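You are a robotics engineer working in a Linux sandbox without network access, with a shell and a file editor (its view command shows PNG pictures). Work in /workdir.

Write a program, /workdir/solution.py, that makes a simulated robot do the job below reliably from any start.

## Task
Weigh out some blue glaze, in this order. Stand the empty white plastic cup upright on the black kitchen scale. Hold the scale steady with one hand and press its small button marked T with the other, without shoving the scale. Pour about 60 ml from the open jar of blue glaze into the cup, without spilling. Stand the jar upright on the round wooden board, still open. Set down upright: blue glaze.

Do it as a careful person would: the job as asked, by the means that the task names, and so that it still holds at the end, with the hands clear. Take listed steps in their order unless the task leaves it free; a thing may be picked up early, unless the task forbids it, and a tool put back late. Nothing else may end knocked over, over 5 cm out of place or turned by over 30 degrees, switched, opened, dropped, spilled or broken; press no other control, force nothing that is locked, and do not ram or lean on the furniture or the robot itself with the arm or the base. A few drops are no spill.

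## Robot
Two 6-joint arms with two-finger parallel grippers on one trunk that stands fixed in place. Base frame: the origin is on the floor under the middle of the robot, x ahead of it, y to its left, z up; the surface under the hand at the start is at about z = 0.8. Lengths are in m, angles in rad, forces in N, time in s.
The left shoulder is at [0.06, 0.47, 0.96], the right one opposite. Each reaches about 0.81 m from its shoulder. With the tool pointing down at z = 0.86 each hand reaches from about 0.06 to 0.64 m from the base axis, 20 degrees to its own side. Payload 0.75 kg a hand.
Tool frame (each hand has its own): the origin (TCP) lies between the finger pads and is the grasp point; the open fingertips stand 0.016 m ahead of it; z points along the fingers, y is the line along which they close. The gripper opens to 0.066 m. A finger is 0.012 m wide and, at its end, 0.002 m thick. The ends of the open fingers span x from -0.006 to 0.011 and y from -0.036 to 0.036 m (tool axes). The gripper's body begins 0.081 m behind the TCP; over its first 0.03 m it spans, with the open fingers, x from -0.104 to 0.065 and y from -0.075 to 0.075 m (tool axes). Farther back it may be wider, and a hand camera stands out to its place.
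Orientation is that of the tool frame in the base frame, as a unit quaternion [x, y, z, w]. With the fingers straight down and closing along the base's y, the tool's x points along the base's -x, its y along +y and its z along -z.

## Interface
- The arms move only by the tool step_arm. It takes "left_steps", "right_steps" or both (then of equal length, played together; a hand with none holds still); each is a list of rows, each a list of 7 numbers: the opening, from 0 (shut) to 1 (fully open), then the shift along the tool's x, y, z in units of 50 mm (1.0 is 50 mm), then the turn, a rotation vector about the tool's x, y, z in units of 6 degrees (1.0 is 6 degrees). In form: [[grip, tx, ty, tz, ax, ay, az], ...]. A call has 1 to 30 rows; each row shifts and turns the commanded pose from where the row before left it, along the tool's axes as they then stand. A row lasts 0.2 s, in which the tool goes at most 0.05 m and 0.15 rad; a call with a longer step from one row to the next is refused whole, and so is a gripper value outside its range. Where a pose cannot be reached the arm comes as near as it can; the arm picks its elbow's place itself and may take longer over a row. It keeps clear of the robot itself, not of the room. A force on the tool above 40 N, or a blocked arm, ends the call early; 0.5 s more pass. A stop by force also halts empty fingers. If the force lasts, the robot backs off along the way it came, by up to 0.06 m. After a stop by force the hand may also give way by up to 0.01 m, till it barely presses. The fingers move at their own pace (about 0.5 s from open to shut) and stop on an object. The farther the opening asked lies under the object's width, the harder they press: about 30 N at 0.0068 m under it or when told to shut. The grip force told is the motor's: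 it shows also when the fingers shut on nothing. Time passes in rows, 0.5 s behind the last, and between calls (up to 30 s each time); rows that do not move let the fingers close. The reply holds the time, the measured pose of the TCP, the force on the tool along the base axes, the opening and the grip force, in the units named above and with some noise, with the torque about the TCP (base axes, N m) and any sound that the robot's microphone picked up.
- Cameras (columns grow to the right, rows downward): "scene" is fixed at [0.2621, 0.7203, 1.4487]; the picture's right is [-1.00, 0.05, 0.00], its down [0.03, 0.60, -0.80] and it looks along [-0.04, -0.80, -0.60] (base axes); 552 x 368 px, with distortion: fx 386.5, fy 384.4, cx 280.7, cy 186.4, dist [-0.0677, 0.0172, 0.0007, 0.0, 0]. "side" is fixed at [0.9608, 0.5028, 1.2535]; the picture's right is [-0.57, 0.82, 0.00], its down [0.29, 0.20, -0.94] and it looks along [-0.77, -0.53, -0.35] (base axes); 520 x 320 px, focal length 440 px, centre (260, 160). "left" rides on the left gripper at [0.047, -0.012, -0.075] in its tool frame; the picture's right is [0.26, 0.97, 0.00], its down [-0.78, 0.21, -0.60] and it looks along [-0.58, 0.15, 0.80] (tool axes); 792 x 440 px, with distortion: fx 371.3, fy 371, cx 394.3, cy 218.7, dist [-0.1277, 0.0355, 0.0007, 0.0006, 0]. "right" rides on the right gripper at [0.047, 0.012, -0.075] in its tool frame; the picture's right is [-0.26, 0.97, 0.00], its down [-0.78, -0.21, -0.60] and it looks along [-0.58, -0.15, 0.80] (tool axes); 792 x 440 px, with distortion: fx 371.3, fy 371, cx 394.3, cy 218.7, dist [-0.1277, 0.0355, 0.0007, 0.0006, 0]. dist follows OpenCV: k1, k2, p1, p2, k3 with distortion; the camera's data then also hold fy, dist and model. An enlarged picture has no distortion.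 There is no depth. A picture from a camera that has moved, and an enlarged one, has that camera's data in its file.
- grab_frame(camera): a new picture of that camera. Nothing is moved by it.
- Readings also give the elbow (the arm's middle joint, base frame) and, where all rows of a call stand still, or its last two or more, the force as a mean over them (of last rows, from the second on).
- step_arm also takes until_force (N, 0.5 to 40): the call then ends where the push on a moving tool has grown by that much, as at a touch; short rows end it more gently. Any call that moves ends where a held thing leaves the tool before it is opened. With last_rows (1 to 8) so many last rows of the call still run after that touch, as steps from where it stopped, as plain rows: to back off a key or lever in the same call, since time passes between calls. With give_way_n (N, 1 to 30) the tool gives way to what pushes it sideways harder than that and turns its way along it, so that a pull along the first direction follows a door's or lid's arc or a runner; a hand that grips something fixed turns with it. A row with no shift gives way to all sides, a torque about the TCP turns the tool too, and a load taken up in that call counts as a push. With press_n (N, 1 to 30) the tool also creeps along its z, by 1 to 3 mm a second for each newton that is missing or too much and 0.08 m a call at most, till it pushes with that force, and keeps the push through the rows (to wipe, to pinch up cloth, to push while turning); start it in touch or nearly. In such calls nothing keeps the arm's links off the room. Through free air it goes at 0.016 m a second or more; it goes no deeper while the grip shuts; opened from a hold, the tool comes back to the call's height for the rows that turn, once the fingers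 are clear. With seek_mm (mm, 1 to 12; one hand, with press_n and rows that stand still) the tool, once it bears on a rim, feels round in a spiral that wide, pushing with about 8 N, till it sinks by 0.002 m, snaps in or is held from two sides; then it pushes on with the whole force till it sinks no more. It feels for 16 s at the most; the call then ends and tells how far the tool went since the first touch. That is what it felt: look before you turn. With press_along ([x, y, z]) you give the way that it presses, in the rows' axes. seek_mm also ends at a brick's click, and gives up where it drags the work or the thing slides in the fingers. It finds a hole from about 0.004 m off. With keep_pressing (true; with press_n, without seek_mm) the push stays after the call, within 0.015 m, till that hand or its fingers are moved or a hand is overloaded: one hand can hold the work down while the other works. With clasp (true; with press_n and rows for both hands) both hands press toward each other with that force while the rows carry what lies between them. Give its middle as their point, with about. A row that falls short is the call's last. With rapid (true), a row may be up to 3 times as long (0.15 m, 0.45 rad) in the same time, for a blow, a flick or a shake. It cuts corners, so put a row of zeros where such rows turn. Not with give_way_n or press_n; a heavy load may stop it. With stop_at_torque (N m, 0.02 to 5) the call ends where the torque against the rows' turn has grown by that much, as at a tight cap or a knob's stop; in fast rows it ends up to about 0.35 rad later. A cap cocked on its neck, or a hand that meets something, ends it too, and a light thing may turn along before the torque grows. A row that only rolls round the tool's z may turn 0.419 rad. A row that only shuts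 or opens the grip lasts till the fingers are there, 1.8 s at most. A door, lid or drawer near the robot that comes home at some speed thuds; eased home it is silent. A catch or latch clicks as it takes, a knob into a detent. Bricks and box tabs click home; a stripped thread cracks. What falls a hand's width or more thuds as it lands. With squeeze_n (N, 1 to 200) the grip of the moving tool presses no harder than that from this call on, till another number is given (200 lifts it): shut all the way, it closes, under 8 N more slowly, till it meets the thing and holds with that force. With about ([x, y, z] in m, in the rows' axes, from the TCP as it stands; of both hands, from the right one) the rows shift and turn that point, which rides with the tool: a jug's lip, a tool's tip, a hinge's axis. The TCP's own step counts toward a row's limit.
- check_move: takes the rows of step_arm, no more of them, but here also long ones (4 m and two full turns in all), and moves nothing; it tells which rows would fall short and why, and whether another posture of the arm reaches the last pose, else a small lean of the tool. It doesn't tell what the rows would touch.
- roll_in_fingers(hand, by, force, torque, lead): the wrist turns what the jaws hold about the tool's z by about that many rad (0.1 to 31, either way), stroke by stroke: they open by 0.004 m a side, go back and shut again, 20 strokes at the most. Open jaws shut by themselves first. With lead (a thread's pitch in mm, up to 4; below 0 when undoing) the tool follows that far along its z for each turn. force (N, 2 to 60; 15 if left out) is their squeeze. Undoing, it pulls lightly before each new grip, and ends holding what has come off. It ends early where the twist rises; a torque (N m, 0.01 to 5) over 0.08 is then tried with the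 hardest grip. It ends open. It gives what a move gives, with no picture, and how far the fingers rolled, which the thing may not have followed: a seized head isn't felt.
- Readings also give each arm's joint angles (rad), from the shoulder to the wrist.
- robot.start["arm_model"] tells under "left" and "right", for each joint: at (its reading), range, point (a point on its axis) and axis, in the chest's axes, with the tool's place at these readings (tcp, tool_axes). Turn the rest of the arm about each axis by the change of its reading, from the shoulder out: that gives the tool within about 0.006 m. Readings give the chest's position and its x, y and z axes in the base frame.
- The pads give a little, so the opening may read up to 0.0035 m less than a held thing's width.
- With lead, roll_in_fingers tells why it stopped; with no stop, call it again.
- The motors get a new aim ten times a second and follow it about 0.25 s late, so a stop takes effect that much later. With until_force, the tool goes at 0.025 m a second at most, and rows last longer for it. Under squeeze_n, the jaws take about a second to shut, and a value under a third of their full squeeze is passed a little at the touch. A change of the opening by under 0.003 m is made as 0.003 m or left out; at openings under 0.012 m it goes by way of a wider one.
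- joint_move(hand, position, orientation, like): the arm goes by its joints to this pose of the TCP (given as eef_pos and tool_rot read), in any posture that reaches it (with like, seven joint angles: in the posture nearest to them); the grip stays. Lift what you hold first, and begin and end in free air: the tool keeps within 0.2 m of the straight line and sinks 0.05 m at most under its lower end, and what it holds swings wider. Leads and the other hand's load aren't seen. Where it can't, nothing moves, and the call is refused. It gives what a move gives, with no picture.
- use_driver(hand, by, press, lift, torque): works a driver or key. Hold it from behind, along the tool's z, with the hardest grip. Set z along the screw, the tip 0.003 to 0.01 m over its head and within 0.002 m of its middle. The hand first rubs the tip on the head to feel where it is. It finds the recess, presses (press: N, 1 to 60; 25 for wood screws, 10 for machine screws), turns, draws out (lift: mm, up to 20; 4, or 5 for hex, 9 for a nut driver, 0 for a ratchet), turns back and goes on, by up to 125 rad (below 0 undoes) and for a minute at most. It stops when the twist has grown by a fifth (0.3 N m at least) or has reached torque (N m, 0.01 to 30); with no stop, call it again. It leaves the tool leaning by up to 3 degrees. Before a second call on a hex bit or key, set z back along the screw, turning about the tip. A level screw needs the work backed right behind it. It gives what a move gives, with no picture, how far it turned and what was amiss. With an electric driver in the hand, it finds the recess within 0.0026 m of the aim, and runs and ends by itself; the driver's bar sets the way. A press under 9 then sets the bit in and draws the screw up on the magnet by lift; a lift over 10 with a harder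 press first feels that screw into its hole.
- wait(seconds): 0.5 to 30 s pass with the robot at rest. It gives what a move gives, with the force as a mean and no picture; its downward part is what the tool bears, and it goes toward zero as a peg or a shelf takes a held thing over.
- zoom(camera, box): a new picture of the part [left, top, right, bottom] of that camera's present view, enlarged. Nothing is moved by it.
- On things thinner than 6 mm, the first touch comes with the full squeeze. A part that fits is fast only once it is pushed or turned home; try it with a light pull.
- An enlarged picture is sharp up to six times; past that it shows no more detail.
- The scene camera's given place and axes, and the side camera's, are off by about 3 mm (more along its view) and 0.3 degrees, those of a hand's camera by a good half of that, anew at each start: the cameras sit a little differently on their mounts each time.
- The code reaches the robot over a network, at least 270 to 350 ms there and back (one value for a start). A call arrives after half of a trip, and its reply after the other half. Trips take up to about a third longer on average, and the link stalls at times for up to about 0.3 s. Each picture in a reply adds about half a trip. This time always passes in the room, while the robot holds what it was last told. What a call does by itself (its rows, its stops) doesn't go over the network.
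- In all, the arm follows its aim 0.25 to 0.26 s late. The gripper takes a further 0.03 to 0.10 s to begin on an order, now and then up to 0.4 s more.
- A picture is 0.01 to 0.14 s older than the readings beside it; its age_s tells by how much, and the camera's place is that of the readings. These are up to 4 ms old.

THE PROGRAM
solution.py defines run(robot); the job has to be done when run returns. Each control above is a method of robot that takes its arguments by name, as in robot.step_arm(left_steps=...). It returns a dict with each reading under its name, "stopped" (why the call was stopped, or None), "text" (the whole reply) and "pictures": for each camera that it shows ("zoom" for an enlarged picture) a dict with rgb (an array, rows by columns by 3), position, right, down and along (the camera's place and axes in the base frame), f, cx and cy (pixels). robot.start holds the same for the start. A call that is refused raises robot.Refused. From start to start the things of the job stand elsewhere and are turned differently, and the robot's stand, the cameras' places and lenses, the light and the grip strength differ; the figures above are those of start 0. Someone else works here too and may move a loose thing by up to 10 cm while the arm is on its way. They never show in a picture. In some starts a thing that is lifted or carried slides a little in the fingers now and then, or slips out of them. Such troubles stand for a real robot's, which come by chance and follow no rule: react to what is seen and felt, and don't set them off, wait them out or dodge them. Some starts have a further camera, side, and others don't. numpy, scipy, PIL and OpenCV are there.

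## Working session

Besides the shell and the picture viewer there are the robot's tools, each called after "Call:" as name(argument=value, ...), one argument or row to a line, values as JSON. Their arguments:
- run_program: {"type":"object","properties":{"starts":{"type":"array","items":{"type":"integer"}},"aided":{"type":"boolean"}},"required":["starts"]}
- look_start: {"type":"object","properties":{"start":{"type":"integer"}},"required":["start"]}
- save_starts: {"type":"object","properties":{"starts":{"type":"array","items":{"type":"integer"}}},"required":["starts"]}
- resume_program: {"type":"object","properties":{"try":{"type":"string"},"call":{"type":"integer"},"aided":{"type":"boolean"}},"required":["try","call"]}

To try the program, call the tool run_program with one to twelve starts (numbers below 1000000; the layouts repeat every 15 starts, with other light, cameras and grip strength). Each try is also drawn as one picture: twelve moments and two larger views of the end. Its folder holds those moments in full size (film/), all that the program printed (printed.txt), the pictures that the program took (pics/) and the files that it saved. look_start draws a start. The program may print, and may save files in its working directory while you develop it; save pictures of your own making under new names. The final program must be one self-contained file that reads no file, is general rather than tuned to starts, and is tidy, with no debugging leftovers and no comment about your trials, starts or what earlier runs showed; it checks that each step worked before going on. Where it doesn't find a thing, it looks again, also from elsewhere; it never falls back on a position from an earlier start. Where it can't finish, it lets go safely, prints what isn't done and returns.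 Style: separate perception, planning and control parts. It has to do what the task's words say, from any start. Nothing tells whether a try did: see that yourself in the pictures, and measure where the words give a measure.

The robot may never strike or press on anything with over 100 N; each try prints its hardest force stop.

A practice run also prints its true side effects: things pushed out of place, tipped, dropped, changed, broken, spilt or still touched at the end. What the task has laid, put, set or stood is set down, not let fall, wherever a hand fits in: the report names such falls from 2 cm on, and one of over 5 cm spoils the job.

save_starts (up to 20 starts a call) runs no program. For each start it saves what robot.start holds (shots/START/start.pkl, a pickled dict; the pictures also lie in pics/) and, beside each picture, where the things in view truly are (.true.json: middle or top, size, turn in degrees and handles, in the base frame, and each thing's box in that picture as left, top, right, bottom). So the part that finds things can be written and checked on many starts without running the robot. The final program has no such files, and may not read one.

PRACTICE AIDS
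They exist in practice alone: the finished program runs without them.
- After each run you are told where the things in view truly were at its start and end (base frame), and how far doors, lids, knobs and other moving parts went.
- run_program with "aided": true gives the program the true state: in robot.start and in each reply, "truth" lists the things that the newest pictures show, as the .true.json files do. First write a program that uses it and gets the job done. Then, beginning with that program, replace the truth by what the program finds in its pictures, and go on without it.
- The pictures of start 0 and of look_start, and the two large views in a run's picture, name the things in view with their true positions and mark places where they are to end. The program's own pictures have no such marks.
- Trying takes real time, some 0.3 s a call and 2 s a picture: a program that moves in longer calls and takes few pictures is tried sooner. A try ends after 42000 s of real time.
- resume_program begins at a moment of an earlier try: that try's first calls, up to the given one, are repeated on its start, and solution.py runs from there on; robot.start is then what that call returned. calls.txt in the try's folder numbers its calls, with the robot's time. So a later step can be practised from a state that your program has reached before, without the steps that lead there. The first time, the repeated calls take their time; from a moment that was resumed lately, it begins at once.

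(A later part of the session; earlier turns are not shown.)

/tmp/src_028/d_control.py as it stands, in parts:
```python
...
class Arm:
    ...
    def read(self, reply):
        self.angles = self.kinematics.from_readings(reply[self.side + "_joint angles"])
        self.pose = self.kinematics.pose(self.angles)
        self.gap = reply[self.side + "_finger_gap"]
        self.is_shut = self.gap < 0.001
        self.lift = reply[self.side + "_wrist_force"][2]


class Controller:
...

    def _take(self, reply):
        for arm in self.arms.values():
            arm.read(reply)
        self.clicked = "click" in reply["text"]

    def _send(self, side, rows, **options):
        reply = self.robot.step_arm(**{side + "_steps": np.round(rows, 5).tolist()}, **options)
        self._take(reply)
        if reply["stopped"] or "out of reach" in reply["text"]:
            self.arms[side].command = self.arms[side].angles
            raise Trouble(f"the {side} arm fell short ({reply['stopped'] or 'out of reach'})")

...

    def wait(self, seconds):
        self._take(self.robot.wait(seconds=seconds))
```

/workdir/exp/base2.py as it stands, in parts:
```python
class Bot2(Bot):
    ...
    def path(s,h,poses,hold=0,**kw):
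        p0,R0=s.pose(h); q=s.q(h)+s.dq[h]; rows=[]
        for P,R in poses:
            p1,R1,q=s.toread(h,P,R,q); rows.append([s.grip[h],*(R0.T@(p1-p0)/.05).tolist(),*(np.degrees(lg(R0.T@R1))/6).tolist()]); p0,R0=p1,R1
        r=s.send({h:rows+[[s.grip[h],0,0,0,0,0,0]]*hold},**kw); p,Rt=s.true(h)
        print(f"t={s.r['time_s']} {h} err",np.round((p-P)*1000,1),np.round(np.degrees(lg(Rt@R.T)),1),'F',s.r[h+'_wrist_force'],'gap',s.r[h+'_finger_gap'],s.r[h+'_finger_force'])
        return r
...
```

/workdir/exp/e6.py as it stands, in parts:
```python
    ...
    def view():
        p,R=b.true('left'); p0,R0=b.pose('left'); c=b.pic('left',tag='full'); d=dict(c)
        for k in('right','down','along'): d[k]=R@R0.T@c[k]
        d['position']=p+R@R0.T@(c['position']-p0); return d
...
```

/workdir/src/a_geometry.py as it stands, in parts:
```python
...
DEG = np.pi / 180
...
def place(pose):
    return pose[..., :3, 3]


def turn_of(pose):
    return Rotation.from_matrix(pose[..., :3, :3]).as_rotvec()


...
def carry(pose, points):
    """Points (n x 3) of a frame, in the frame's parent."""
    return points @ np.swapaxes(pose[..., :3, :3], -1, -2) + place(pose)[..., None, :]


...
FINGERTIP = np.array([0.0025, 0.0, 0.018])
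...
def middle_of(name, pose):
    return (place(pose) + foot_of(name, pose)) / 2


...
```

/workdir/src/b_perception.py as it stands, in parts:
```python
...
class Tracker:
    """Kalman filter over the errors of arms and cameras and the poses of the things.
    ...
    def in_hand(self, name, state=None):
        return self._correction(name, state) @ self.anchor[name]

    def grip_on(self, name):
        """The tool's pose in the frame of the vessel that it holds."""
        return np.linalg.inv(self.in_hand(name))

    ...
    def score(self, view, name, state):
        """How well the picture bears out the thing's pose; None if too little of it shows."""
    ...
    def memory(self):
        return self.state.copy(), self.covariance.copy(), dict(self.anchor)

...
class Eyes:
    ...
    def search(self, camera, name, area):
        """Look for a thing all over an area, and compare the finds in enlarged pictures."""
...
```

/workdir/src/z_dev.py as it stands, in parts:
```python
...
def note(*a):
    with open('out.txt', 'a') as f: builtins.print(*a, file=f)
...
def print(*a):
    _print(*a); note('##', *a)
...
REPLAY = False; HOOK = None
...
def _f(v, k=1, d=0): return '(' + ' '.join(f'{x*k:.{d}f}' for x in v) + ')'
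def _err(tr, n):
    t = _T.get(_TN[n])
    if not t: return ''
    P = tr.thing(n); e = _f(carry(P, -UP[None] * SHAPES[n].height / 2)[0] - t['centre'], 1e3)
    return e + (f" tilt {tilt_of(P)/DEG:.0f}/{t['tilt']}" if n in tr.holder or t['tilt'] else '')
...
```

```bash
cd /workdir; python3 - <<'EOF'
import sys; sys.path.insert(0,'tools'); from ed import sub
sub('d_control.py',("""
    def wait(self, seconds):
        self._take(self.robot.wait(seconds=seconds))
""",""),
("""    def _take(self, reply):
        for arm in self.arms.values():
            arm.read(reply)
        self.clicked = "click" in reply["text"]

""",""),
("""        self._take(reply)
        if reply""","""        for arm in self.arms.values():
            arm.read(reply)
        self.clicked = "click" in reply["text"]
        if reply"""))
EOF
diff /tmp/z_dev_plain.py /tmp/z_dev_faults.py; cat tools/tplan.py; cat /tmp/t33.py; awk 'length>100' src/[a-y]_*.py
```

```text
85a86,111
> # ---- fault injection
> NO_SIDE = True
> _F = dict(false=1, locate=1, pour=3)
> _cal = Job.calibrate
> def _cal2(s, side):
>     if _F['false']: _F['false'] = 0; s.tracker.stands_at('scale', standing('scale', [0.45, 0.33], 0.5)); note('## injected false scale')
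>     _cal(s, side)
> Job.calibrate = _cal2
> _loc = Job.locate
> def _loc2(s, *names):
>     if _F['locate']: _F['locate'] = 0; note('## injected false confirmation'); return
>     _loc(s, *names)
> Job.locate = _loc2
> _pp = Planner.pour
> def _pp2(s):
>     if _F['pour']: _F['pour'] -= 1; raise NoWay('injected no way')
>     return _pp(s)
> Planner.pour = _pp2
> def _rj(s, az):
>     s.tip_jar(az, np.linspace(tilt_of(s.tracker.thing("jar")), 0, 16)[1:], spare=0.015)
>     s.control.rise(s.tracker.holder['jar'], 0.10); note('## bend', s.arms[s.tracker.holder['jar']].kinematics.bend(s.tracker.angles(s.tracker.holder['jar'])))
> Job.right_jar = _rj
> _fin = Job.finish
> def _fin2(s):
>     s.rest(*SIDES); s.find('cup'); note('## refound cup', _err(s.tracker, 'cup')); _fin(s)
> Job.finish = _fin2
exec(open('/workdir/tools/lib.py').read())
class R: pass
def setup(s):
    st,T=shots.load(s); r=R(); r.start=st; job=Job(r)
    for n in SHAPES: t=T[shots.NAMES[n]]; job.tracker.stands_at(n,standing(n,t['centre'],t.get('yaw',0)*DEG))
    return job
def put(job,h,P,gap=None):
    a=job.arms[h]; a.angles=a.kinematics.solve(P); a.pose=a.kinematics.pose(a.angles)
    if gap is not None: a.gap=gap
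_ch=cheapest; C=[]
def cheapest(c,what,limit=6): C.append(f'{what.split()[0][:4]} {c.min():.1f}'); return _ch(c,what,limit)
def go(job,h,P,gap=None):
    if gap is not None: job.arms[h].gap=gap
    job.planner.route(h,P); put(job,h,P)
def sim(job,shake=lambda n:None):
    pl,tr=job.planner,job.tracker; L=lambda P:f'{180-tilt_of(P)/DEG:.0f}'
    def rest():
        for h in SIDES:
            if not tr.held_by(h): go(job,h,pl.resting(h))
    for h in SIDES:
        go(job,OTHER[h],pl.resting(OTHER[h])); sf=[]
        for k in range(4 if FULL else 0): go(job,h,pl.viewpoint(h,carry(tr.thing('scale'),SHAPES['scale'].hull[:24]),sf)); sf.append(tr.angles(h))
    def pick(n,sup):
        rest(); h,turn,grip=pl.grasp(n,sup,n=='jar'); P=tr.thing(n)@turn; go(job,h,raised(P@grip,HOVER),.03); put(job,h,P@grip,.003); tr.picked_up(n,h,P); put(job,h,raised(P@grip,.03)); C.append(f'<{h} {L(grip)}>'); return h,grip
    def down(n,sup,h,grip):
        rest(); P=tr.thing(sup)@pl.spot(n,sup); go(job,h,raised(P@grip,.03)); put(job,h,P@grip); tr.let_go(n); put(job,h,raised(P@grip,HOVER),.02)
    C.clear(); down('cup','scale',*pick('cup','scale')); rest()
    h,a,b=pl.tare(); C.append(f'<{h} {L(a)} {L(b)}>'); go(job,h,raised(tr.thing('scale')@a,HOVER),0); go(job,OTHER[h],raised(tr.thing('scale')@b,HOVER),0); go(job,OTHER[h],pl.resting(OTHER[h]))
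    h,grip=pick('jar','board'); az,sw=pl.pour(); C.append(f'<az {az/DEG:.0f}>')
    go(job,OTHER[h],pl.viewpoint(OTHER[h],np.vstack([carry(tr.thing("scale"), DISPLAY_OUTLINE),carry(tr.thing("cup"), ring(0.055, 0, 8))]),coming=sw),.066)
    go(job,h,raised(pouring(tr.thing('cup'),az,0.),.01)@grip); down('jar','board',h,grip); rest()
FULL=False
if __name__=='__main__':
  for s in range(15):
    t=time.time()
    try: sim(setup(s))
    except Trouble as e: C.append('TROUBLE '+str(e))
    print(s,f'{time.time()-t:.0f}s',*[c for c in C if not(c.startswith('move') and float(c[5:])<1)])
exec(open('/workdir/tools/tplan.py').read().split("FULL=False")[0]); FULL=False
_p=Planner.pour
def pour(s):
    az,sw=_p(s); h=s.tracker.holder['jar']; k=s.arms[h].kinematics
    q=k.solve(raised(pouring(s.tracker.thing('cup'),az,s.POUR_TILTS),.015)@s.tracker.grip_on('jar')); b=k.bend(q)
    C.append('spare '+str(((k.upper+k.fore)*(np.cos(.15)-np.cos(b/2))*1e3).round().astype(int))); return az,sw
Planner.pour=pour
for s in range(15):
    try: sim(setup(s))
    except Trouble as e: C.append('TROUBLE '+str(e))
    print(s,*[c for c in C if not(c.startswith('move') and float(c[5:])<1)])
```

```bash
cd /workdir; python3 /tmp/t33.py 2>&1 | cut -c1-230; cp /tmp/z_dev_plain.py src/z_dev.py; cat >> src/z_dev.py <<'EOF'

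_og = Tracker.observe_grip
def _og2(tr, view, name):
    mem = tr.memory(); a = tr.in_hand(name); e0 = _err(tr, name); rs = tr.random.bit_generator.state
    _SET.append(dict(n=SPY.n, camera=view.camera, name=name, memory=mem, holder=dict(tr.holder), last=dict(tr.last_looked), arms={h: (x.angles, x.gap) for h, x in tr.arms.items()}, truth=dict(_T)))
    if not REPLAY: pickle.dump(_SET, open('own.pkl', 'wb'))
    fit = tr._fit; got = []
    def spy(*x):
        r = fit(*x); got.append((tr.in_hand(name, r[0]), tr.score(view, name, r[0]) or 0)); return r
    tr._fit = spy; _og(tr, view, name); del tr._fit
    b, sc = got[0]; D = np.linalg.inv(a) @ b
    note(f'[{SPY.n}] OWN {name} score {sc:.2f} middle {np.linalg.norm(middle_of(name,a)-middle_of(name,b))*1e3:.1f} shift {_f(place(D),1e3,1)} turn {_f(turn_of(D),1/DEG,1)} depth {-carry(tr.grip_on(name), FINGERTIP[None])[0,2]*1e3:.0f} before {e0} after {_err(tr, name)} gap {tr.arms[view.camera].gap}' + ('' if np.allclose(a, tr.in_hand(name)) else ' ADOPTED'))
_SET = []
Tracker.observe_grip = _og2
EOF
cp src/z_dev.py /tmp/z_dev_plain2.py; tools/build.sh
```

```text
0 take 0.3 <left 6> set 0.2 reac 1.7 <right 13 26> take 0.7 <right 22> pour 0.2 spare [ 44  67  80 110 129 140] <az 165> look 0.7 set 0.2
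1 take 0.3 <left 6> set 0.2 reac 2.0 <right 0 26> take 0.7 <right 22> pour 0.2 spare [ 53  71  82 109 126 135] <az 165> look 0.8 set 0.2
2 take 0.5 <left 6> set 0.4 reac 1.0 <left 26 13> take 0.8 <right 22> pour 0.2 spare [47 56 63 83 93 97] <az 150> look 0.9 set 0.2
3 take 0.2 <left 6> set 0.1 reac 0.9 <left 26 13> take 0.8 <right 22> pour 0.2 spare [ 44  61  71  97 113 121] <az 315> look 0.9 set 0.2
4 take 0.3 <left 6> set 0.2 reac 1.0 <right 26 13> take 0.5 <right 12> pour 0.3 spare [21 23 26 41 47 47] <az 150> look 0.8 set 0.2
5 take 0.2 <left 6> set 0.2 reac 1.5 <right 13 13> take 0.7 <right 22> pour 0.2 spare [ 36  53  63  89 104 112] <az 165> look 0.8 set 0.2
6 take 0.3 <left 6> set 0.2 reac 1.0 <left 26 13> take 0.8 <right 22> pour 0.3 spare [ 28  47  58  85 102 111] <az 165> look 0.7 set 0.2
7 take 0.2 <left 6> set 0.2 reac 0.8 <left 26 13> take 0.8 <right 22> pour 0.2 spare [ 46  64  75 101 117 126] <az 165> look 0.7 set 0.2
8 take 0.2 <left 6> set 0.2 reac 1.0 <left 26 13> take 0.4 <right 12> pour 0.2 spare [ 31  51  63  91 108 117] <az 315> look 0.7 set 0.2
9 take 0.2 <left 6> set 0.1 reac 0.9 <left 26 13> take 1.6 <right 36> pour 0.3 spare [59 60 62 75 80 81] <az 150> look 0.7 set 0.2
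10 take 0.4 <left 6> set 0.3 reac 0.9 <left 26 13> take 0.4 <right 12> pour 0.2 spare [ 37  72  92 132 160 178] <az 180> look 0.6 set 0.2
11 take 0.3 <left 6> set 0.2 reac 0.9 <left 26 13> take 0.8 <right 22> pour 0.2 spare [ 30  52  65  95 114 124] <az 165> look 0.8 set 0.2
12 take 0.2 <left 6> set 0.1 reac 0.9 <right 26 13> take 0.8 <right 22> pour 0.2 spare [63 66 70 86 93 94] <az 330> look 0.8 set 0.2
13 take 0.2 <left 6> set 0.1 reac 0.9 <left 26 13> take 0.8 <right 22> pour 0.3 spare [23 26 30 46 53 54] <az 330> look 1.0 set 0.2
14 take 0.3 <left 6> set 0.2 reac 0.9 <left 26 13> take 0.8 <right 22> pour 0.2 spare [ 36  56  69  97 115 124] <az 165> look 0.8 set 0.2
1853 solution.py
```

Call:
run_program(
  starts=[45016,90019,123459,30015,2300,7805],
  aided=true,
)

```text
start 45016: the program ran to its end; ended at 415 s after 240 calls; force stops 0; side effects: none; picture: runs/033_start45016/film.png
truly, at the start (base frame, m): mixing cup middle [0.306, 0.221, 0.838], turned -114.0 degrees; scale pan top [0.333, -0.006, 0.818], turned 87.0 degrees; scale middle [0.351, -0.007, 0.809], turned 87.0 degrees; scale tare button middle [0.44, 0.043, 0.819], slid to -0.0 (shut 0.0, open 0.002); blue glaze jar middle [0.408, -0.151, 0.841], turned 179.0 degrees; wooden bat middle [0.375, -0.326, 0.804], turned 89.0 degrees; wooden rib middle [0.58, 0.222, 0.803], turned -20.0 degrees; large ball of soft clay middle [0.6, 0.06, 0.834]; drill direction selector middle [0.618, 0.404, 0.932], slid to 0.004 (shut -0.004, open 0.004); small ball of soft clay middle [0.61, -0.055, 0.831]; rolling pin middle [0.535, -0.34, 0.828], turned -90.0 degrees; cordless drill middle [0.608, 0.399, 0.893], turned 10.0 degrees; clay board middle [0.605, 0.0, 0.806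], turned -88.0 degrees; drill clutch ring middle [0.663, 0.408, 0.958], turned to 320.4 degrees (shut 0.0, open 320.0)
truly, at the end (base frame, m): mixing cup middle [0.331, -0.008, 0.856], turned -163.0 degrees; scale pan top [0.333, -0.006, 0.818], turned 87.0 degrees; scale middle [0.351, -0.007, 0.809], turned 87.0 degrees; scale tare button middle [0.44, 0.043, 0.819], slid to -0.0 (shut 0.0, open 0.002); blue glaze jar middle [0.376, -0.325, 0.849], turned 127.0 degrees; wooden bat middle [0.375, -0.326, 0.804], turned 89.0 degrees; blue glaze jar lid middle [0.35, -0.56, 0.807], turned -90.0 degrees; rolling pin middle [0.535, -0.34, 0.828], turned -90.0 degrees; cordless drill middle [0.608, 0.399, 0.893], turned 10.0 degrees; water bowl middle [0.37, 0.68, 0.831], turned -90.0 degrees
truly, parts that move: scale tare button slides from 0 (shut) to 2 (open) mm: -0 at the start, -0 to 1.3 on the way, -0 at the end; drill direction selector slides from -4 (shut) to 4 (open) mm: 4 at the start, 4 to 4 on the way, 4 at the end; drill clutch ring turns from 0 (shut) to 320 (open) degrees: 320.4 at the start, 320.4 to 320.4 on the way, 320.4 at the end; drill trigger slides from 0 (shut) to 8 (open) mm: -0 at the start, -0 to -0 on the way, -0 at the end; wheel speed dial turns from 0 (shut) to 240 (open) degrees: 0 at the start, 0 to 0 on the way, 0 at the end; drill chuck with its bit turns from 0 (shut) to 90 (open) degrees: 0 at the start, 0 to 0 on the way, 0 at the end
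Done: the scale shows 59 g of glaze.

start 90019: the program ran to its end; ended at 410 s after 255 calls; force stops 0; side effects: none; picture: runs/033_start90019/film.png
truly, at the start (base frame, m): mixing cup middle [0.301, 0.17, 0.838], turned 102.0 degrees; scale pan top [0.323, -0.028, 0.818], turned 90.0 degrees; scale middle [0.341, -0.028, 0.809], turned 90.0 degrees; scale tare button middle [0.427, 0.028, 0.819], slid to -0.0 (shut 0.0, open 0.002); blue glaze jar middle [0.257, -0.173, 0.841], turned -6.0 degrees; wooden bat middle [0.325, -0.36, 0.804], turned -90.0 degrees; large ball of soft clay middle [0.55, 0.06, 0.834]; rolling pin middle [0.485, -0.34, 0.828], turned -90.0 degrees; wooden rib middle [0.53, 0.222, 0.803], turned -20.0 degrees; small ball of soft clay middle [0.56, -0.055, 0.831]; clay board middle [0.555, 0.0, 0.806], turned -88.0 degrees; cut-out clay disc middle [0.58, -0.33, 0.809], turned -90.0 degrees; cut-out clay disc middle [0.6, -0.31, 0.809], turned -90.0 degrees; scrap dish middle [0.6, -0.33, 0.818], turned -90.0 degrees
truly, at the end (base frame, m): mixing cup middle [0.323, -0.027, 0.856], turned 57.0 degrees; scale pan top [0.323, -0.028, 0.818], turned 91.0 degrees; scale middle [0.341, -0.028, 0.809], turned 91.0 degrees; scale tare button middle [0.427, 0.028, 0.819], slid to -0.0 (shut 0.0, open 0.002); blue glaze jar middle [0.322, -0.36, 0.849], turned -26.0 degrees; wooden bat middle [0.325, -0.36, 0.804], turned -90.0 degrees; blue glaze jar lid middle [0.3, -0.56, 0.807], turned -90.0 degrees; rolling pin middle [0.485, -0.34, 0.828], turned -90.0 degrees; cordless drill middle [0.558, 0.399, 0.893], turned 10.0 degrees; drill trigger middle [0.587, 0.404, 0.915], slid to -0.0 (shut 0.0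, open 0.008); drill clutch ring middle [0.613, 0.408, 0.958], turned to 320.4 degrees (shut 0.0, open 320.0); wheel speed dial middle [0.47, 0.622, 0.854], turned to 0.0 degrees (shut 0.0, open 240.0); water bowl middle [0.32, 0.68, 0.831], turned -90.0 degrees; wooden rib middle [0.53, 0.222, 0.803], turned -20.0 degrees; drill chuck with its bit middle [0.65, 0.415, 0.958], turned to 0.0 degrees (shut 0.0, open 90.0); cut-out clay disc middle [0.58, -0.33, 0.809], turned -90.0 degrees
truly, parts that move: scale tare button slides from 0 (shut) to 2 (open) mm: -0 at the start, -0 to 1.1 on the way, -0 at the end; drill trigger slides from 0 (shut) to 8 (open) mm: -0 at the start, -0 to -0 on the way, -0 at the end; drill clutch ring turns from 0 (shut) to 320 (open) degrees: 320.4 at the start, 320.4 to 320.4 on the way, 320.4 at the end; drill chuck with its bit turns from 0 (shut) to 90 (open) degrees: 0 at the start, 0 to 0 on the way, 0 at the end; wheel speed dial turns from 0 (shut) to 240 (open) degrees: 0 at the start, 0 to 0 on the way, 0 at the end
Setback: the cup is no longer seen where it was.
Done: the scale shows 59 g of glaze.

start 123459: the program ran to its end; ended at 366 s after 230 calls; force stops 0; side effects: none; picture: runs/033_start123459/film.png
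truly, at the start (base frame, m): mixing cup middle [0.305, 0.233, 0.838], turned -141.0 degrees; scale pan top [0.358, 0.05, 0.818], turned -90.0 degrees; scale middle [0.34, 0.05, 0.809], turned -90.0 degrees; scale tare button middle [0.254, -0.005, 0.819], slid to -0.0 (shut 0.0, open 0.002); blue glaze jar middle [0.241, -0.123, 0.841], turned 116.0 degrees; wooden bat middle [0.325, -0.31, 0.804], turned -90.0 degrees; large ball of soft clay middle [0.55, 0.11, 0.834]; wooden rib middle [0.53, 0.272, 0.803], turned -20.0 degrees; rolling pin middle [0.485, -0.29, 0.828], turned -90.0 degrees; clay board middle [0.555, 0.05, 0.806], turned -88.0 degrees; small ball of soft clay middle [0.56, -0.005, 0.831]; cordless drill middle [0.558, 0.449, 0.893], turned 10.0 degrees; drill trigger middle [0.587, 0.454, 0.915], slid to -0.0 (shut 0.0, open 0.008); drill clutch ring middle [0.613, 0.458, 0.958], turned to 320.4 degrees (shut 0.0, open 320.0); cut-out clay disc middle [0.58, -0.28, 0.809], turned -90.0 degrees
truly, at the end (base frame, m): mixing cup middle [0.357, 0.049, 0.856], turned -125.0 degrees; scale pan top [0.358, 0.05, 0.818], turned -90.0 degrees; scale middle [0.34, 0.05, 0.809], turned -90.0 degrees; scale tare button middle [0.254, -0.005, 0.819], slid to -0.0 (shut 0.0, open 0.002); blue glaze jar middle [0.324, -0.311, 0.849], turned 46.0 degrees; wooden bat middle [0.325, -0.31, 0.804], turned -90.0 degrees; blue glaze jar lid middle [0.3, -0.51, 0.807], turned -90.0 degrees; rolling pin middle [0.485, -0.29, 0.828], turned -90.0 degrees; cordless drill middle [0.558, 0.449, 0.893], turned 10.0 degrees; drill trigger middle [0.587, 0.454, 0.915], slid to -0.0 (shut 0.0, open 0.008); drill clutch ring middle [0.613, 0.458, 0.958], turned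 to 320.4 degrees (shut 0.0, open 320.0); wooden rib middle [0.53, 0.272, 0.803], turned -20.0 degrees; bisque test tile middle [0.47, -0.57, 0.804], turned -90.0 degrees; drill chuck with its bit middle [0.65, 0.465, 0.958], turned to 0.0 degrees (shut 0.0, open 90.0); cut-out clay disc middle [0.58, -0.28, 0.809], turned -90.0 degrees
truly, parts that move: scale tare button slides from 0 (shut) to 2 (open) mm: -0 at the start, -0 to 1.8 on the way, -0 at the end; drill trigger slides from 0 (shut) to 8 (open) mm: -0 at the start, -0 to -0 on the way, -0 at the end; drill clutch ring turns from 0 (shut) to 320 (open) degrees: 320.4 at the start, 320.4 to 320.4 on the way, 320.4 at the end; drill chuck with its bit turns from 0 (shut) to 90 (open) degrees: 0 at the start, 0 to 0 on the way, 0 at the end; drill direction selector slides from -4 (shut) to 4 (open) mm: 4 at the start, 4 to 4 on the way, 4 at the end
Done: the scale shows 58 g of glaze.

start 30015: the program ran to its end; ended at 435 s after 264 calls; force stops 0; side effects: none; picture: runs/033_start30015/film.png
truly, at the start (base frame, m): mixing cup middle [0.329, 0.288, 0.838], turned 23.0 degrees; scale pan top [0.366, -0.018, 0.818], turned 91.0 degrees; scale middle [0.384, -0.018, 0.809], turned 91.0 degrees; scale tare button middle [0.469, 0.039, 0.819], slid to -0.0 (shut 0.0, open 0.002); blue glaze jar middle [0.428, -0.179, 0.841], turned -179.0 degrees; wooden bat middle [0.359, -0.376, 0.804], turned -176.0 degrees; large ball of soft clay middle [0.6, 0.06, 0.834]
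truly, at the end (base frame, m): mixing cup middle [0.358, -0.002, 0.856], turned -62.0 degrees; scale pan top [0.366, -0.018, 0.818], turned 91.0 degrees; scale middle [0.384, -0.018, 0.809], turned 91.0 degrees; scale tare button middle [0.469, 0.039, 0.819], slid to -0.0 (shut 0.0, open 0.002); blue glaze jar middle [0.359, -0.375, 0.849], turned 106.0 degrees; wooden bat middle [0.359, -0.376, 0.804], turned -176.0 degrees; blue glaze jar lid middle [0.35, -0.56, 0.807], turned -90.0 degrees; rolling pin middle [0.535, -0.34, 0.828], turned -90.0 degrees; cordless drill middle [0.608, 0.399, 0.893], turned 10.0 degrees; water bowl middle [0.37, 0.68, 0.831], turned -90.0 degrees; drill trigger middle [0.637, 0.404, 0.915], slid to -0.0 (shut 0.0, open 0.008); wheel speed dial middle [0.52, 0.622, 0.854], turned to 0.0 degrees (shut 0.0, open 240.0); drill clutch ring middle [0.663, 0.408, 0.958], turned to 320.4 degrees (shut 0.0, open 320.0)
truly, parts that move: scale tare button slides from 0 (shut) to 2 (open) mm: -0 at the start, -0 to 0.9 on the way, -0 at the end; drill trigger slides from 0 (shut) to 8 (open) mm: -0 at the start, -0 to -0 on the way, -0 at the end; drill clutch ring turns from 0 (shut) to 320 (open) degrees: 320.4 at the start, 320.4 to 320.4 on the way, 320.4 at the end; drill chuck with its bit turns from 0 (shut) to 90 (open) degrees: 0 at the start, 0 to 0 on the way, 0 at the end; wheel speed dial turns from 0 (shut) to 240 (open) degrees: 0 at the start, 0 to 0 on the way, 0 at the end; drill direction selector slides from -4 (shut) to 4 (open) mm: 4 at the start, 4 to 4 on the way, 4 at the end
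Setback: the cup is no longer seen where it was.
Done: the scale shows 58 g of glaze.

start 2300: the program ran to its end; ended at 432 s after 256 calls; force stops 0; side effects: none; picture: runs/033_start2300/film.png
truly, at the start (base frame, m): mixing cup middle [0.288, 0.227, 0.838], turned 9.0 degrees; scale pan top [0.33, 0.018, 0.818], turned 66.0 degrees; scale middle [0.346, 0.011, 0.809], turned 66.0 degrees; scale tare button middle [0.447, 0.027, 0.819], slid to -0.0 (shut 0.0, open 0.002); blue glaze jar middle [0.438, -0.181, 0.841], turned 72.0 degrees; wooden bat middle [0.359, -0.38, 0.804], turned -83.0 degrees; rolling pin middle [0.535, -0.34, 0.828], turned -90.0 degrees; small ball of soft clay middle [0.61, -0.055, 0.831]; large ball of soft clay middle [0.6, 0.06, 0.834]; wooden rib middle [0.58, 0.222, 0.803], turned -20.0 degrees; clay board middle [0.605, 0.0, 0.806], turned -88.0 degrees; cut-out clay disc middle [0.63, -0.33, 0.809], turned -90.0 degrees
truly, at the end (base frame, m): mixing cup middle [0.333, 0.017, 0.856], turned 11.0 degrees; scale pan top [0.33, 0.018, 0.818], turned 66.0 degrees; scale middle [0.346, 0.011, 0.809], turned 66.0 degrees; scale tare button middle [0.447, 0.027, 0.819], slid to -0.0 (shut 0.0, open 0.002); blue glaze jar middle [0.361, -0.383, 0.849], turned -32.0 degrees; wooden bat middle [0.359, -0.38, 0.804], turned -83.0 degrees; blue glaze jar lid middle [0.35, -0.56, 0.807], turned -90.0 degrees; rolling pin middle [0.535, -0.34, 0.828], turned -90.0 degrees; cordless drill middle [0.608, 0.399, 0.893], turned 10.0 degrees
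truly, parts that move: scale tare button slides from 0 (shut) to 2 (open) mm: -0 at the start, -0 to 1 on the way, -0 at the end; drill direction selector slides from -4 (shut) to 4 (open) mm: 4 at the start, 4 to 4 on the way, 4 at the end; drill trigger slides from 0 (shut) to 8 (open) mm: -0 at the start, -0 to -0 on the way, -0 at the end; wheel speed dial turns from 0 (shut) to 240 (open) degrees: 0 at the start, 0 to 0 on the way, 0 at the end; drill clutch ring turns from 0 (shut) to 320 (open) degrees: 320.4 at the start, 320.4 to 320.4 on the way, 320.4 at the end; drill chuck with its bit turns from 0 (shut) to 90 (open) degrees: 0 at the start, 0 to 0 on the way, 0 at the end
Setback: the cup is no longer seen where it was.
Done: the scale shows 60 g of glaze.

start 7805: the program ran to its end; ended at 410 s after 245 calls; force stops 0; side effects: none; picture: runs/033_start7805/film.png
truly, at the start (base frame, m): mixing cup middle [0.288, 0.227, 0.838], turned 9.0 degrees; scale pan top [0.33, 0.018, 0.818], turned 66.0 degrees; scale middle [0.346, 0.011, 0.809], turned 66.0 degrees; scale tare button middle [0.447, 0.027, 0.819], slid to -0.0 (shut 0.0, open 0.002); blue glaze jar middle [0.438, -0.181, 0.841], turned 72.0 degrees; wooden bat middle [0.359, -0.38, 0.804], turned -83.0 degrees; small ball of soft clay middle [0.61, -0.055, 0.831]; large ball of soft clay middle [0.6, 0.06, 0.834]; wooden rib middle [0.58, 0.223, 0.803], turned -20.0 degrees; rolling pin middle [0.535, -0.34, 0.828], turned -90.0 degrees; clay board middle [0.605, 0.0, 0.806], turned -88.0 degrees
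truly, at the end (base frame, m): mixing cup middle [0.329, 0.018, 0.856], turned 31.0 degrees; scale pan top [0.33, 0.018, 0.818], turned 66.0 degrees; scale middle [0.346, 0.011, 0.809], turned 66.0 degrees; scale tare button middle [0.447, 0.027, 0.819], slid to -0.0 (shut 0.0, open 0.002); blue glaze jar middle [0.359, -0.381, 0.849], turned 27.0 degrees; wooden bat middle [0.359, -0.38, 0.804], turned -83.0 degrees; blue glaze jar lid middle [0.35, -0.56, 0.807], turned -90.0 degrees; rolling pin middle [0.535, -0.34, 0.828], turned -90.0 degrees
truly, parts that move: scale tare button slides from 0 (shut) to 2 (open) mm: -0 at the start, -0 to 1.3 on the way, -0 at the end; drill direction selector slides from -4 (shut) to 4 (open) mm: 4 at the start, 4 to 4 on the way, 4 at the end; drill trigger slides from 0 (shut) to 8 (open) mm: -0 at the start, -0 to -0 on the way, -0 at the end; wheel speed dial turns from 0 (shut) to 240 (open) degrees: 0 at the start, 0 to 0 on the way, 0 at the end; drill clutch ring turns from 0 (shut) to 320 (open) degrees: 320.4 at the start, 320.4 to 320.4 on the way, 320.4 at the end; drill chuck with its bit turns from 0 (shut) to 90 (open) degrees: 0 at the start, 0 to 0 on the way, 0 at the end
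Done: the scale shows 60 g of glaze.
```

```bash
cd /workdir; for d in runs/033_*; do echo "== $d"; grep -B9 -A12 "## Setback" $d/out.txt | cut -c1-150; done
```

```text
== runs/033_start123459
== runs/033_start2300
[42 t=124.9] move left (303 260 943) lean 6 err (-3 -3 2) q (-39 -4 118 -3 65 -22)
[43 t=124.9] observe left cup 0.84(2 -3 -0)
[44 t=127.6] reach left (303 260 909) lean 6 err (-1.2 -0.7 0.1) F 6.5 other 2.9 gap 0.03
[45 t=127.6] observe left cup! -0.17(-76 29 -0)
[46 t=127.6] observe sceneZ cup! -0.06(-76 29 -0)
[47 t=127.6] observe sideZ cup! 0.04(-76 29 -0)
[48 t=127.6] observe left cup! -0.22(-76 29 -0)
[49 t=127.6] observe sceneZ cup! -0.07(-76 29 -0)
[50 t=127.6] observe sideZ cup! 0.04(-76 29 -0)
## Setback: the cup is no longer seen where it was.
[51 t=133.9] reach left (302 259 970) lean 6 err (1.5 1.9 -3.1) F -9.0 other 1.0 gap 0.03
[52 t=133.9] observe sceneZ scale 0.95(3 -5 -1)
[53 t=133.9] observe sceneZ cup! -0.04(-76 29 -0)
[54 t=133.9] observe sideZ cup! 0.13(-76 29 -0)
[55 t=133.9] observe sceneZ cup! -0.05(-76 29 -0)
[56 t=133.9] observe sideZ cup! 0.11(-76 29 -0)
[57 t=133.9] guesses scene cup (330 204 875) (370 189 875) cpu 1.2
[58 t=133.9] observe sceneZ cup 0.77(2 -4 -0)
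[59 t=142.4] move left (240 360 1080) lean 0 err (2 2 2) q (-32 -28 113 4 96 3)
[60 t=142.4] observe sceneZ cup 0.84(2 -4 -0)
[60 t=142.4] grasp ('cup', 'scale', False) left grip (-124 124 -7)
[60 t=142.4] grip left 0.03 -> 0.03
== runs/033_start30015
[47 t=117.6] grasp ('cup', 'scale', False) left grip (124 124 7)
[48 t=120.1] grip left 0.03 -> 0.03
[49 t=123.3] move left (293 279 944) lean 6 err (-0 -1 1) q (-44 -8 122 8 63 32)
[50 t=123.3] observe left scale 0.84(-1 0 -1) cup 0.71(-1 2 0)
[53 t=128.4] reach left (292 278 910) lean 6 err (0.2 -0.5 -0.3) F -8.7 other -2.9 gap 0.03
[54 t=128.4] observe left scale 0.76(-0 0 -1) cup! -0.07(-6 -64 0)
[55 t=128.4] observe sceneZ cup! -0.02(-6 -64 0)
[56 t=128.4] observe left scale 0.75(-0 0 -1) cup! -0.10(-5 -64 0)
[57 t=128.4] observe sceneZ cup! -0.02(-5 -64 0)
## Setback: the cup is no longer seen where it was.
[58 t=134.1] reach left (292 277 970) lean 6 err (-1.5 -0.8 -0.9) F -9.3 other -1.0 gap 0.03
[59 t=134.1] observe sceneZ scale 0.89(-1 0 -1)
[60 t=134.1] observe sceneZ cup! -0.02(-6 -64 0)
[61 t=134.1] observe sideZ cup! -0.04(-6 -64 0)
[62 t=134.1] observe sceneZ cup! -0.02(-6 -64 0)
[63 t=134.1] observe sideZ cup! -0.03(-6 -64 0)
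[64 t=134.1] guesses scene cup (334 355 875) (369 255 875)
[65 t=134.1] observe sceneZ cup 0.63(-0 4 -0)
[66 t=134.1] observe sceneZ cup! 0.03(34 -97 -0)
[67 t=143.4] move left (240 360 1080) lean 0 err (-1 1 1) q (-32 -28 112 2 96 4)
[68 t=143.4] observe sceneZ cup 0.69(-0 4 -0)
[68 t=143.4] grasp ('cup', 'scale', False) left grip (124 124 7)
== runs/033_start45016
== runs/033_start7805
== runs/033_start90019
[44 t=112.6] grasp ('cup', 'scale', False) left grip (124 124 7)
[45 t=115.4] grip left 0.03 -> 0.0301
[46 t=119.1] move left (264 171 943) lean 6 err (-0 -3 0) q (-58 3 109 4 65 30)
[47 t=119.1] observe left board 0.73(2 1 1) cup 0.74(1 4 -0)
[49 t=123.2] reach left (264 170 909) lean 6 err (0.6 0.3 -0.9) F 1.0 other 1.8 gap 0.0301
[50 t=123.2] observe left cup! 0.02(-84 45 -0)
[51 t=123.2] observe sceneZ cup! -0.03(-84 45 -0)
[52 t=123.2] observe left cup! 0.02(-84 45 -0)
[53 t=123.2] observe sceneZ cup! -0.03(-84 45 -0)
## Setback: the cup is no longer seen where it was.
[54 t=128.6] reach left (264 170 970) lean 6 err (0.2 0.6 -2.0) F -8.8 other 0.6 gap 0.0301
[55 t=128.6] observe sceneZ scale 0.82(2 1 -1)
[56 t=128.6] observe sceneZ cup! -0.02(-84 45 -0)
[57 t=128.6] observe sideZ cup! -0.03(-84 45 -0)
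[58 t=128.6] observe sceneZ cup! -0.02(-84 45 -0)
[59 t=128.6] observe sideZ cup! -0.03(-84 45 -0)
[60 t=128.6] guesses scene cup (382 134 875) (428 44 893) (172 294 875) cpu 1.3
[61 t=128.6] observe sceneZ cup 0.71(2 4 -0)
[62 t=138.4] move left (240 360 1080) lean 0 err (-2 0 0) q (-31 -28 113 -2 96 5)
[63 t=138.4] observe sceneZ cup 0.69(2 4 -0)
[63 t=138.4] grasp ('cup', 'scale', False) left grip (124 124 7)
[63 t=138.4] grip left 0.03 -> 0.0301
```

```bash
cd /workdir; grep -h "OWN cup" runs/033_*/out.txt | cut -c1-170; python3 - <<'EOF'
import glob,re,numpy as np
for f in sorted(glob.glob('runs/033*/out.txt')):
    L=[l for l in open(f) if 'OWN jar' in l]
    A=np.array([[float(re.search(k+r' (\S+)',l)[1]) for k in ('score','middle','depth')] for l in L])
    print(f[5:-8],len(L),'score',A[:,0].min(),np.median(A[:,0]),'middle',np.median(A[:,1]),A[:,1].max(),'depth',A[:,2].min(),A[:,2].max(),sum('ADOPTED' in l for l in L))
EOF
grep ADOPTED runs/033_*/out.txt | cut -c1-220; for d in runs/033_*; do head -22 $d/out.txt | grep sideZ | cut -d' ' -f3- | tr '\n' ';'; echo; done; python3 tools/summ.py 033 | grep start
```

```text
[53] OWN cup score 0.73 middle 3.6 shift (-1.9 -1.2 2.6) turn (-0.2 0.4 -0.2) depth 24 before (-6 -2 -1) tilt 0/1 after (-6 -2 -1) tilt 0/1 gap 0.0031
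[57] OWN cup score 0.63 middle 1.8 shift (-0.9 -2.0 -0.8) turn (0.7 -0.4 -0.3) depth 26 before (-2 -0 5) tilt 1/0 after (-2 -0 5) tilt 1/0 gap 0.0031
[72] OWN cup score 0.71 middle 2.9 shift (0.9 -3.1 -1.5) turn (2.0 -1.4 -0.2) depth 22 before (4 -4 -1) tilt 1/0 after (4 -4 -1) tilt 1/0 gap 0.0032
[76] OWN cup score 0.67 middle 2.8 shift (-0.8 -3.2 0.3) turn (0.8 -0.3 -0.2) depth 22 before (2 -5 -0) tilt 1/1 after (2 -5 -0) tilt 1/1 gap 0.0032
[78] OWN cup score 0.90 middle 1.1 shift (-0.6 -0.1 -0.3) turn (-0.5 0.5 -0.0) depth 22 before (0 3 -1) tilt 0/1 after (0 3 -1) tilt 0/1 gap 0.0036
[83] OWN cup score 0.92 middle 2.6 shift (-0.6 1.4 -1.9) turn (-0.9 1.5 0.1) depth 23 before (4 -1 3) tilt 0/0 after (4 -1 3) tilt 0/0 gap 0.0033
[56] OWN cup score 0.87 middle 2.5 shift (-1.1 -0.9 -0.9) turn (-0.6 1.3 -0.1) depth 22 before (3 2 1) tilt 0/1 after (3 2 1) tilt 0/1 gap 0.0026
[60] OWN cup score 0.90 middle 2.4 shift (0.1 0.6 -2.2) turn (-0.4 1.6 0.0) depth 24 before (-1 -2 5) tilt 0/1 after (-1 -2 5) tilt 0/1 gap 0.0026
[55] OWN cup score 0.63 middle 6.0 shift (1.5 1.4 0.2) turn (4.1 -4.4 0.6) depth 21 before (2 2 -1) tilt 0/1 after (2 2 -1) tilt 0/1 gap 0.0024
[59] OWN cup score 0.63 middle 4.9 shift (-0.1 0.2 3.4) turn (2.9 -4.2 0.4) depth 21 before (4 0 1) tilt 1/0 after (4 0 1) tilt 1/0 gap 0.0024
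[77] OWN cup score 0.89 middle 1.0 shift (0.0 -0.6 0.1) turn (-0.4 1.0 -0.1) depth 19 before (2 5 0) tilt 1/1 after (2 5 0) tilt 1/1 gap 0.0021
[81] OWN cup score 0.80 middle 1.3 shift (-0.2 0.6 -0.7) turn (-0.7 1.4 -0.0) depth 20 before (4 1 1) tilt 0/1 after (4 1 1) tilt 0/1 gap 0.0021
033_start123459 18 score 0.62 0.69 middle 2.8 6.9 depth 19.0 23.0 0
033_start2300 18 score 0.53 0.685 middle 2.8 8.1 depth 17.0 20.0 0
033_start30015 19 score 0.62 0.72 middle 2.2 14.4 depth 16.0 19.0 1
033_start45016 18 score 0.61 0.74 middle 2.3 6.4 depth 17.0 20.0 0
033_start7805 19 score 0.62 0.73 middle 5.0 7.4 depth 21.0 24.0 0
033_start90019 18 score 0.6 0.725 middle 2.0 12.0 depth 12.0 22.0 1
runs/033_start30015/out.txt:[146] OWN jar score 0.69 middle 14.4 shift (-2.5 3.9 -8.4) turn (2.2 12.0 2.8) depth 16 before (5 -15 6) tilt 1/13 after (1 -3 -1) tilt 12/13 gap 0.0039 ADOPTED
runs/033_start90019/out.txt:[214] OWN jar score 0.63 middle 12.0 shift (-1.2 1.0 -11.1) turn (-7.0 3.3 1.3) depth 12 before (2 0 0) tilt 60/59 after (14 -2 -2) tilt 63/59 gap 0.0046 ADOPTED
observe sideZ scale 0.53(-7 6 -0);observe sideZ board 0.64(-7 3 0);observe sideZ cup 0.68(-6 9 -0);observe sideZ jar 0.67(-6 3 1);
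observe sideZ scale 0.78(2 -8 -0);observe sideZ board! 0.21(2 -12 0);observe sideZ cup 0.61(1 -6 -0);observe sideZ jar 0.53(1 -9 1);
observe sideZ scale! 0.24(-4 8 -0);observe sideZ board 0.78(-4 6 0);observe sideZ cup 0.73(0 7 0);observe sideZ jar 0.57(-2 4 0);
observe sideZ scale 0.70(-8 3 -0);observe sideZ board 0.60(-7 2 0);observe sideZ cup 0.75(-8 4 -0);observe sideZ jar 0.57(-6 2 0);
observe sideZ scale 0.71(2 -2 -0);observe sideZ board! 0.27(3 -7 0);observe sideZ cup 0.63(-0 2 -1);observe sideZ jar 0.48(3 -2 1);
observe sideZ scale! -0.02(7 3 -0);observe sideZ board 0.91(3 0 0);observe sideZ cup 0.76(1 7 -1);observe sideZ jar 0.56(2 3 0);
033_start123459 51.8:5 55.0:20 58.6:39 61.9:54 62.7:59 1.1:58 | lip 7.0 tilterr 2.0
033_start2300 52.3:4 55.8:19 59.3:37 62.9:53 63.8:60 0.6:60 | lip 6.0 tilterr 6.0
033_start30015 53.2:10 56.8:28 60.4:44 62.4:55 63.2:59 0.8:58 | lip 7.0 tilterr 12.0
033_start45016 51.8:3 55.1:20 58.7:37 62.2:54 63.0:60 0.6:59 | lip 6.0 tilterr 1.0
033_start7805 54.6:12 57.9:28 61.3:45 63.4:57 64.1:61 0.5:60 | lip 8.0 tilterr 2.0
033_start90019 52.1:3 55.6:21 59.7:40 62.9:54 63.7:59 0.2:59 | lip 7.0 tilterr 4.0
```

```bash
cd /workdir; grep -B4 -A14 ADOPTED runs/033_start90019/out.txt | cut -c1-170; echo; grep -B6 -A26 ADOPTED runs/033_start30015/out.txt | cut -c1-170; grep -n "tilt" runs/033_start2300/out.txt | grep -v OWN | cut -c1-150 | head -14
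```

```text
[211 t=343.8] observe leftZ scale 0.89(0 -1 -1)
[211 t=343.8] grams left 21
[212 t=348.6] tip_jar 59.1 -> 59.7 lip (-5 0 43)
[213 t=348.6] observe left scale 0.81(1 -1 -1) cup 0.66(1 0 0) jar 0.47(2 0 0) tilt 60/59
[214] OWN jar score 0.63 middle 12.0 shift (-1.2 1.0 -11.1) turn (-7.0 3.3 1.3) depth 12 before (2 0 0) tilt 60/59 after (14 -2 -2) tilt 63/59 gap 0.0046 ADOPTED
[215 t=348.6] observe left scale 0.80(2 -2 -1) cup 0.67(3 -0 0) jar 0.54(4 -1 -1) tilt 60/59
[216 t=348.6] observe leftZ scale 0.89(2 -2 -1)
[216 t=348.6] grams left 40
[217 t=353.6] tip_jar 63.1 -> 62.9 lip (-5 4 45)
[218 t=353.6] observe left scale 0.81(2 -2 -1) cup 0.68(3 -0 0) jar 0.55(3 -0 0) tilt 63/62
[219] OWN jar score 0.69 middle 1.9 shift (-0.0 1.4 0.9) turn (-4.1 -0.5 0.5) depth 20 before (3 -0 0) tilt 63/62 after (3 -0 0) tilt 63/62 gap 0.0046
[220 t=353.6] observe left scale 0.82(2 -2 -1) cup 0.69(3 -0 0) jar 0.54(3 1 0) tilt 63/62
[221 t=353.6] observe leftZ scale 0.89(2 -2 -1)
[221 t=353.6] grams left 54
[222 t=358.4] tip_jar 63.5 -> 63.7 lip (-5 4 40)
[223 t=358.4] observe left scale 0.78(2 -2 -1) cup 0.67(3 -1 0) jar 0.52(4 1 1) tilt 64/63
[224] OWN jar score 0.69 middle 2.0 shift (0.5 2.8 1.0) turn (-3.8 -1.5 0.6) depth 20 before (4 1 1) tilt 64/63 after (4 1 1) tilt 64/63 gap 0.0046
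[225 t=358.4] observe left scale 0.80(2 -2 -1) cup 0.67(3 -1 0) jar 0.55(4 2 2) tilt 64/63
[226 t=358.4] observe leftZ scale 0.89(2 -2 -1)

[138 t=271.4] observe right cup 0.89(-1 -2 -0) jar 0.77(-0 -2 0)
[141 t=276.5] reach right (409 -157 882) lean 21 err (0.4 0.8 -0.2) F -0.4 other 0.8 gap 0.03
[142 t=276.5] observe right cup 0.58(-1 -2 -0) jar 0.77(-1 -2 0)
[143 t=279.8] grip right 0 -> 0.0063
[144 t=280.8] grip right 0 -> 0.0063
[145 t=282.9] reach right (410 -156 913) lean 22 err (1.4 -1.7 -7.0) F -13.3 other -1.1 gap 0.0039
[146] OWN jar score 0.69 middle 14.4 shift (-2.5 3.9 -8.4) turn (2.2 12.0 2.8) depth 16 before (5 -15 6) tilt 1/13 after (1 -3 -1) tilt 12/13 gap 0.0039 ADOPTED
[147 t=282.9] observe sceneZ jar 0.83(-1 -3 -2) tilt 12/13
[148 t=282.9] observe sceneZ scale 0.85(-1 -2 -1)
[149 t=282.9] observe sceneZ cup 0.68(-2 -2 -0)
[149 t=282.9] pour az 330
[149 t=282.9] viewpoint 
[150 t=292.3] move left (505 171 1050) lean 63 err (-3 -2 -1) q (-15 35 62 -61 91 -67)
[151 t=294.6] grip left 0.066 -> 0.066
[152 t=294.6] observe leftZ scale 0.89(-0 -2 -1)
[152 t=294.6] grams left 0
[153 t=294.6] observe left scale 0.82(-1 -2 -1) cup 0.64(-1 -2 -0) jar! 0.25(-1 -2 -2) tilt 12/13
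[154] OWN jar score 0.68 middle 2.1 shift (0.2 -0.2 2.1) turn (0.8 0.4 -0.2) depth 16 before (-1 -3 -3) tilt 12/13 after (-1 -3 -3) tilt 12/13 gap 0.0039
[155 t=294.6] observe left scale 0.83(-1 -2 -1) cup 0.64(-0 -2 -0) jar 0.36(1 -4 2) tilt 12/13
[156 t=303.9] move right (318 10 1014) lean 15 err (0 -0 -0) q (63 28 60 -3 76 7)
[157 t=303.9] observe left scale 0.83(-0 -2 -1) cup! -0.19(5 -18 -0) jar 0.45(3 1 5) tilt 2/1
[158 t=303.9] observe sceneZ cup! 0.04(5 -18 -0)
[159 t=303.9] observe left scale 0.81(-0 -3 -1) cup 0.67(1 -3 -0) jar 0.63(3 -1 4) tilt 2/1
[160] OWN jar score 0.70 middle 2.5 shift (-0.7 -0.3 -1.5) turn (-2.2 0.0 -0.4) depth 19 before (3 -1 4) tilt 2/1 after (3 -1 4) tilt 2/1 gap 0.0039
[161 t=303.9] observe left scale 0.81(0 -3 -1) cup 0.70(1 -3 -0) jar 0.64(3 -1 3) tilt 1/1
[162 t=311.9] tip_jar 24.0 -> 24.0 lip (5 -2 109)
[163 t=311.9] observe left scale 0.81(0 -3 -1) cup 0.73(1 -3 -0) jar 0.74(3 -1 2) tilt 24/24
[164] OWN jar score 0.62 middle 2.0 shift (-0.0 -0.9 -0.9) turn (-1.1 -0.4 -0.3) depth 18 before (2 -1 2) tilt 24/24 after (2 -1 2) tilt 24/24 gap 0.0039
[165 t=311.9] observe left scale 0.81(0 -3 -1) cup 0.73(1 -3 -0) jar 0.70(2 -0 2) tilt 24/23
[166 t=315.8] tip_jar 27.0 -> 27.0 lip (6 -3 100)
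[167 t=315.8] observe left scale 0.82(0 -3 -1) cup 0.74(1 -3 -0) jar 0.72(3 -0 3) tilt 27/26
[168] OWN jar score 0.65 middle 2.2 shift (-0.3 -1.8 -0.2) turn (-0.6 -0.6 -0.2) depth 17 before (3 -0 2) tilt 27/26 after (3 -0 2) tilt 27/26 gap 0.0039
[169 t=315.8] observe left scale 0.82(1 -3 -1) cup 0.75(1 -2 -0) jar 0.71(3 -1 2) tilt 27/26
86:[73 t=161.2] observe sceneZ cup 0.86(2 -4 -1) tilt 1/0
90:[77 t=168.5] observe sceneZ cup 0.94(0 -5 0) tilt 1/1
161:[146 t=284.4] observe sceneZ jar 0.47(5 -9 -1) tilt 3/8
170:[152 t=295.2] observe left scale 0.86(1 -5 -1) cup 0.80(1 -4 -0) jar 0.42(3 -10 0) tilt 4/8
172:[154 t=295.2] observe left scale 0.86(1 -5 -1) cup 0.76(2 -4 -0) jar 0.42(2 -11 -0) tilt 5/8
174:[156 t=305.1] observe left scale 0.84(2 -5 -1) cup 0.75(2 -4 -0) jar 0.57(1 -4 1) tilt 2/5
176:[158 t=305.1] observe left scale 0.84(2 -5 -1) cup 0.78(2 -4 -0) jar 0.55(1 -4 0) tilt 4/5
178:[160 t=311.3] observe left scale 0.83(2 -5 -1) cup 0.72(2 -4 -0) jar 0.74(3 -3 1) tilt 24/25
180:[162 t=311.3] observe left scale 0.83(2 -5 -1) cup 0.72(2 -4 -0) jar 0.73(3 -3 1) tilt 25/25
182:[164 t=315.4] observe left scale 0.82(2 -5 -1) cup 0.77(2 -4 -0) jar 0.65(3 -3 1) tilt 28/28
184:[166 t=315.4] observe left scale 0.82(2 -5 -1) cup 0.80(2 -4 -0) jar 0.65(3 -2 1) tilt 28/28
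188:[169 t=320.3] observe left scale 0.82(2 -5 -1) cup 0.79(2 -4 -0) jar 0.67(4 -3 1) tilt 31/31
190:[171 t=320.3] observe left scale 0.82(2 -5 -1) cup 0.77(2 -4 -0) jar 0.66(3 -3 1) tilt 31/31
194:[174 t=325.0] observe left scale 0.83(2 -5 -1) cup 0.78(2 -4 -0) jar 0.64(4 -3 1) tilt 34/34
```

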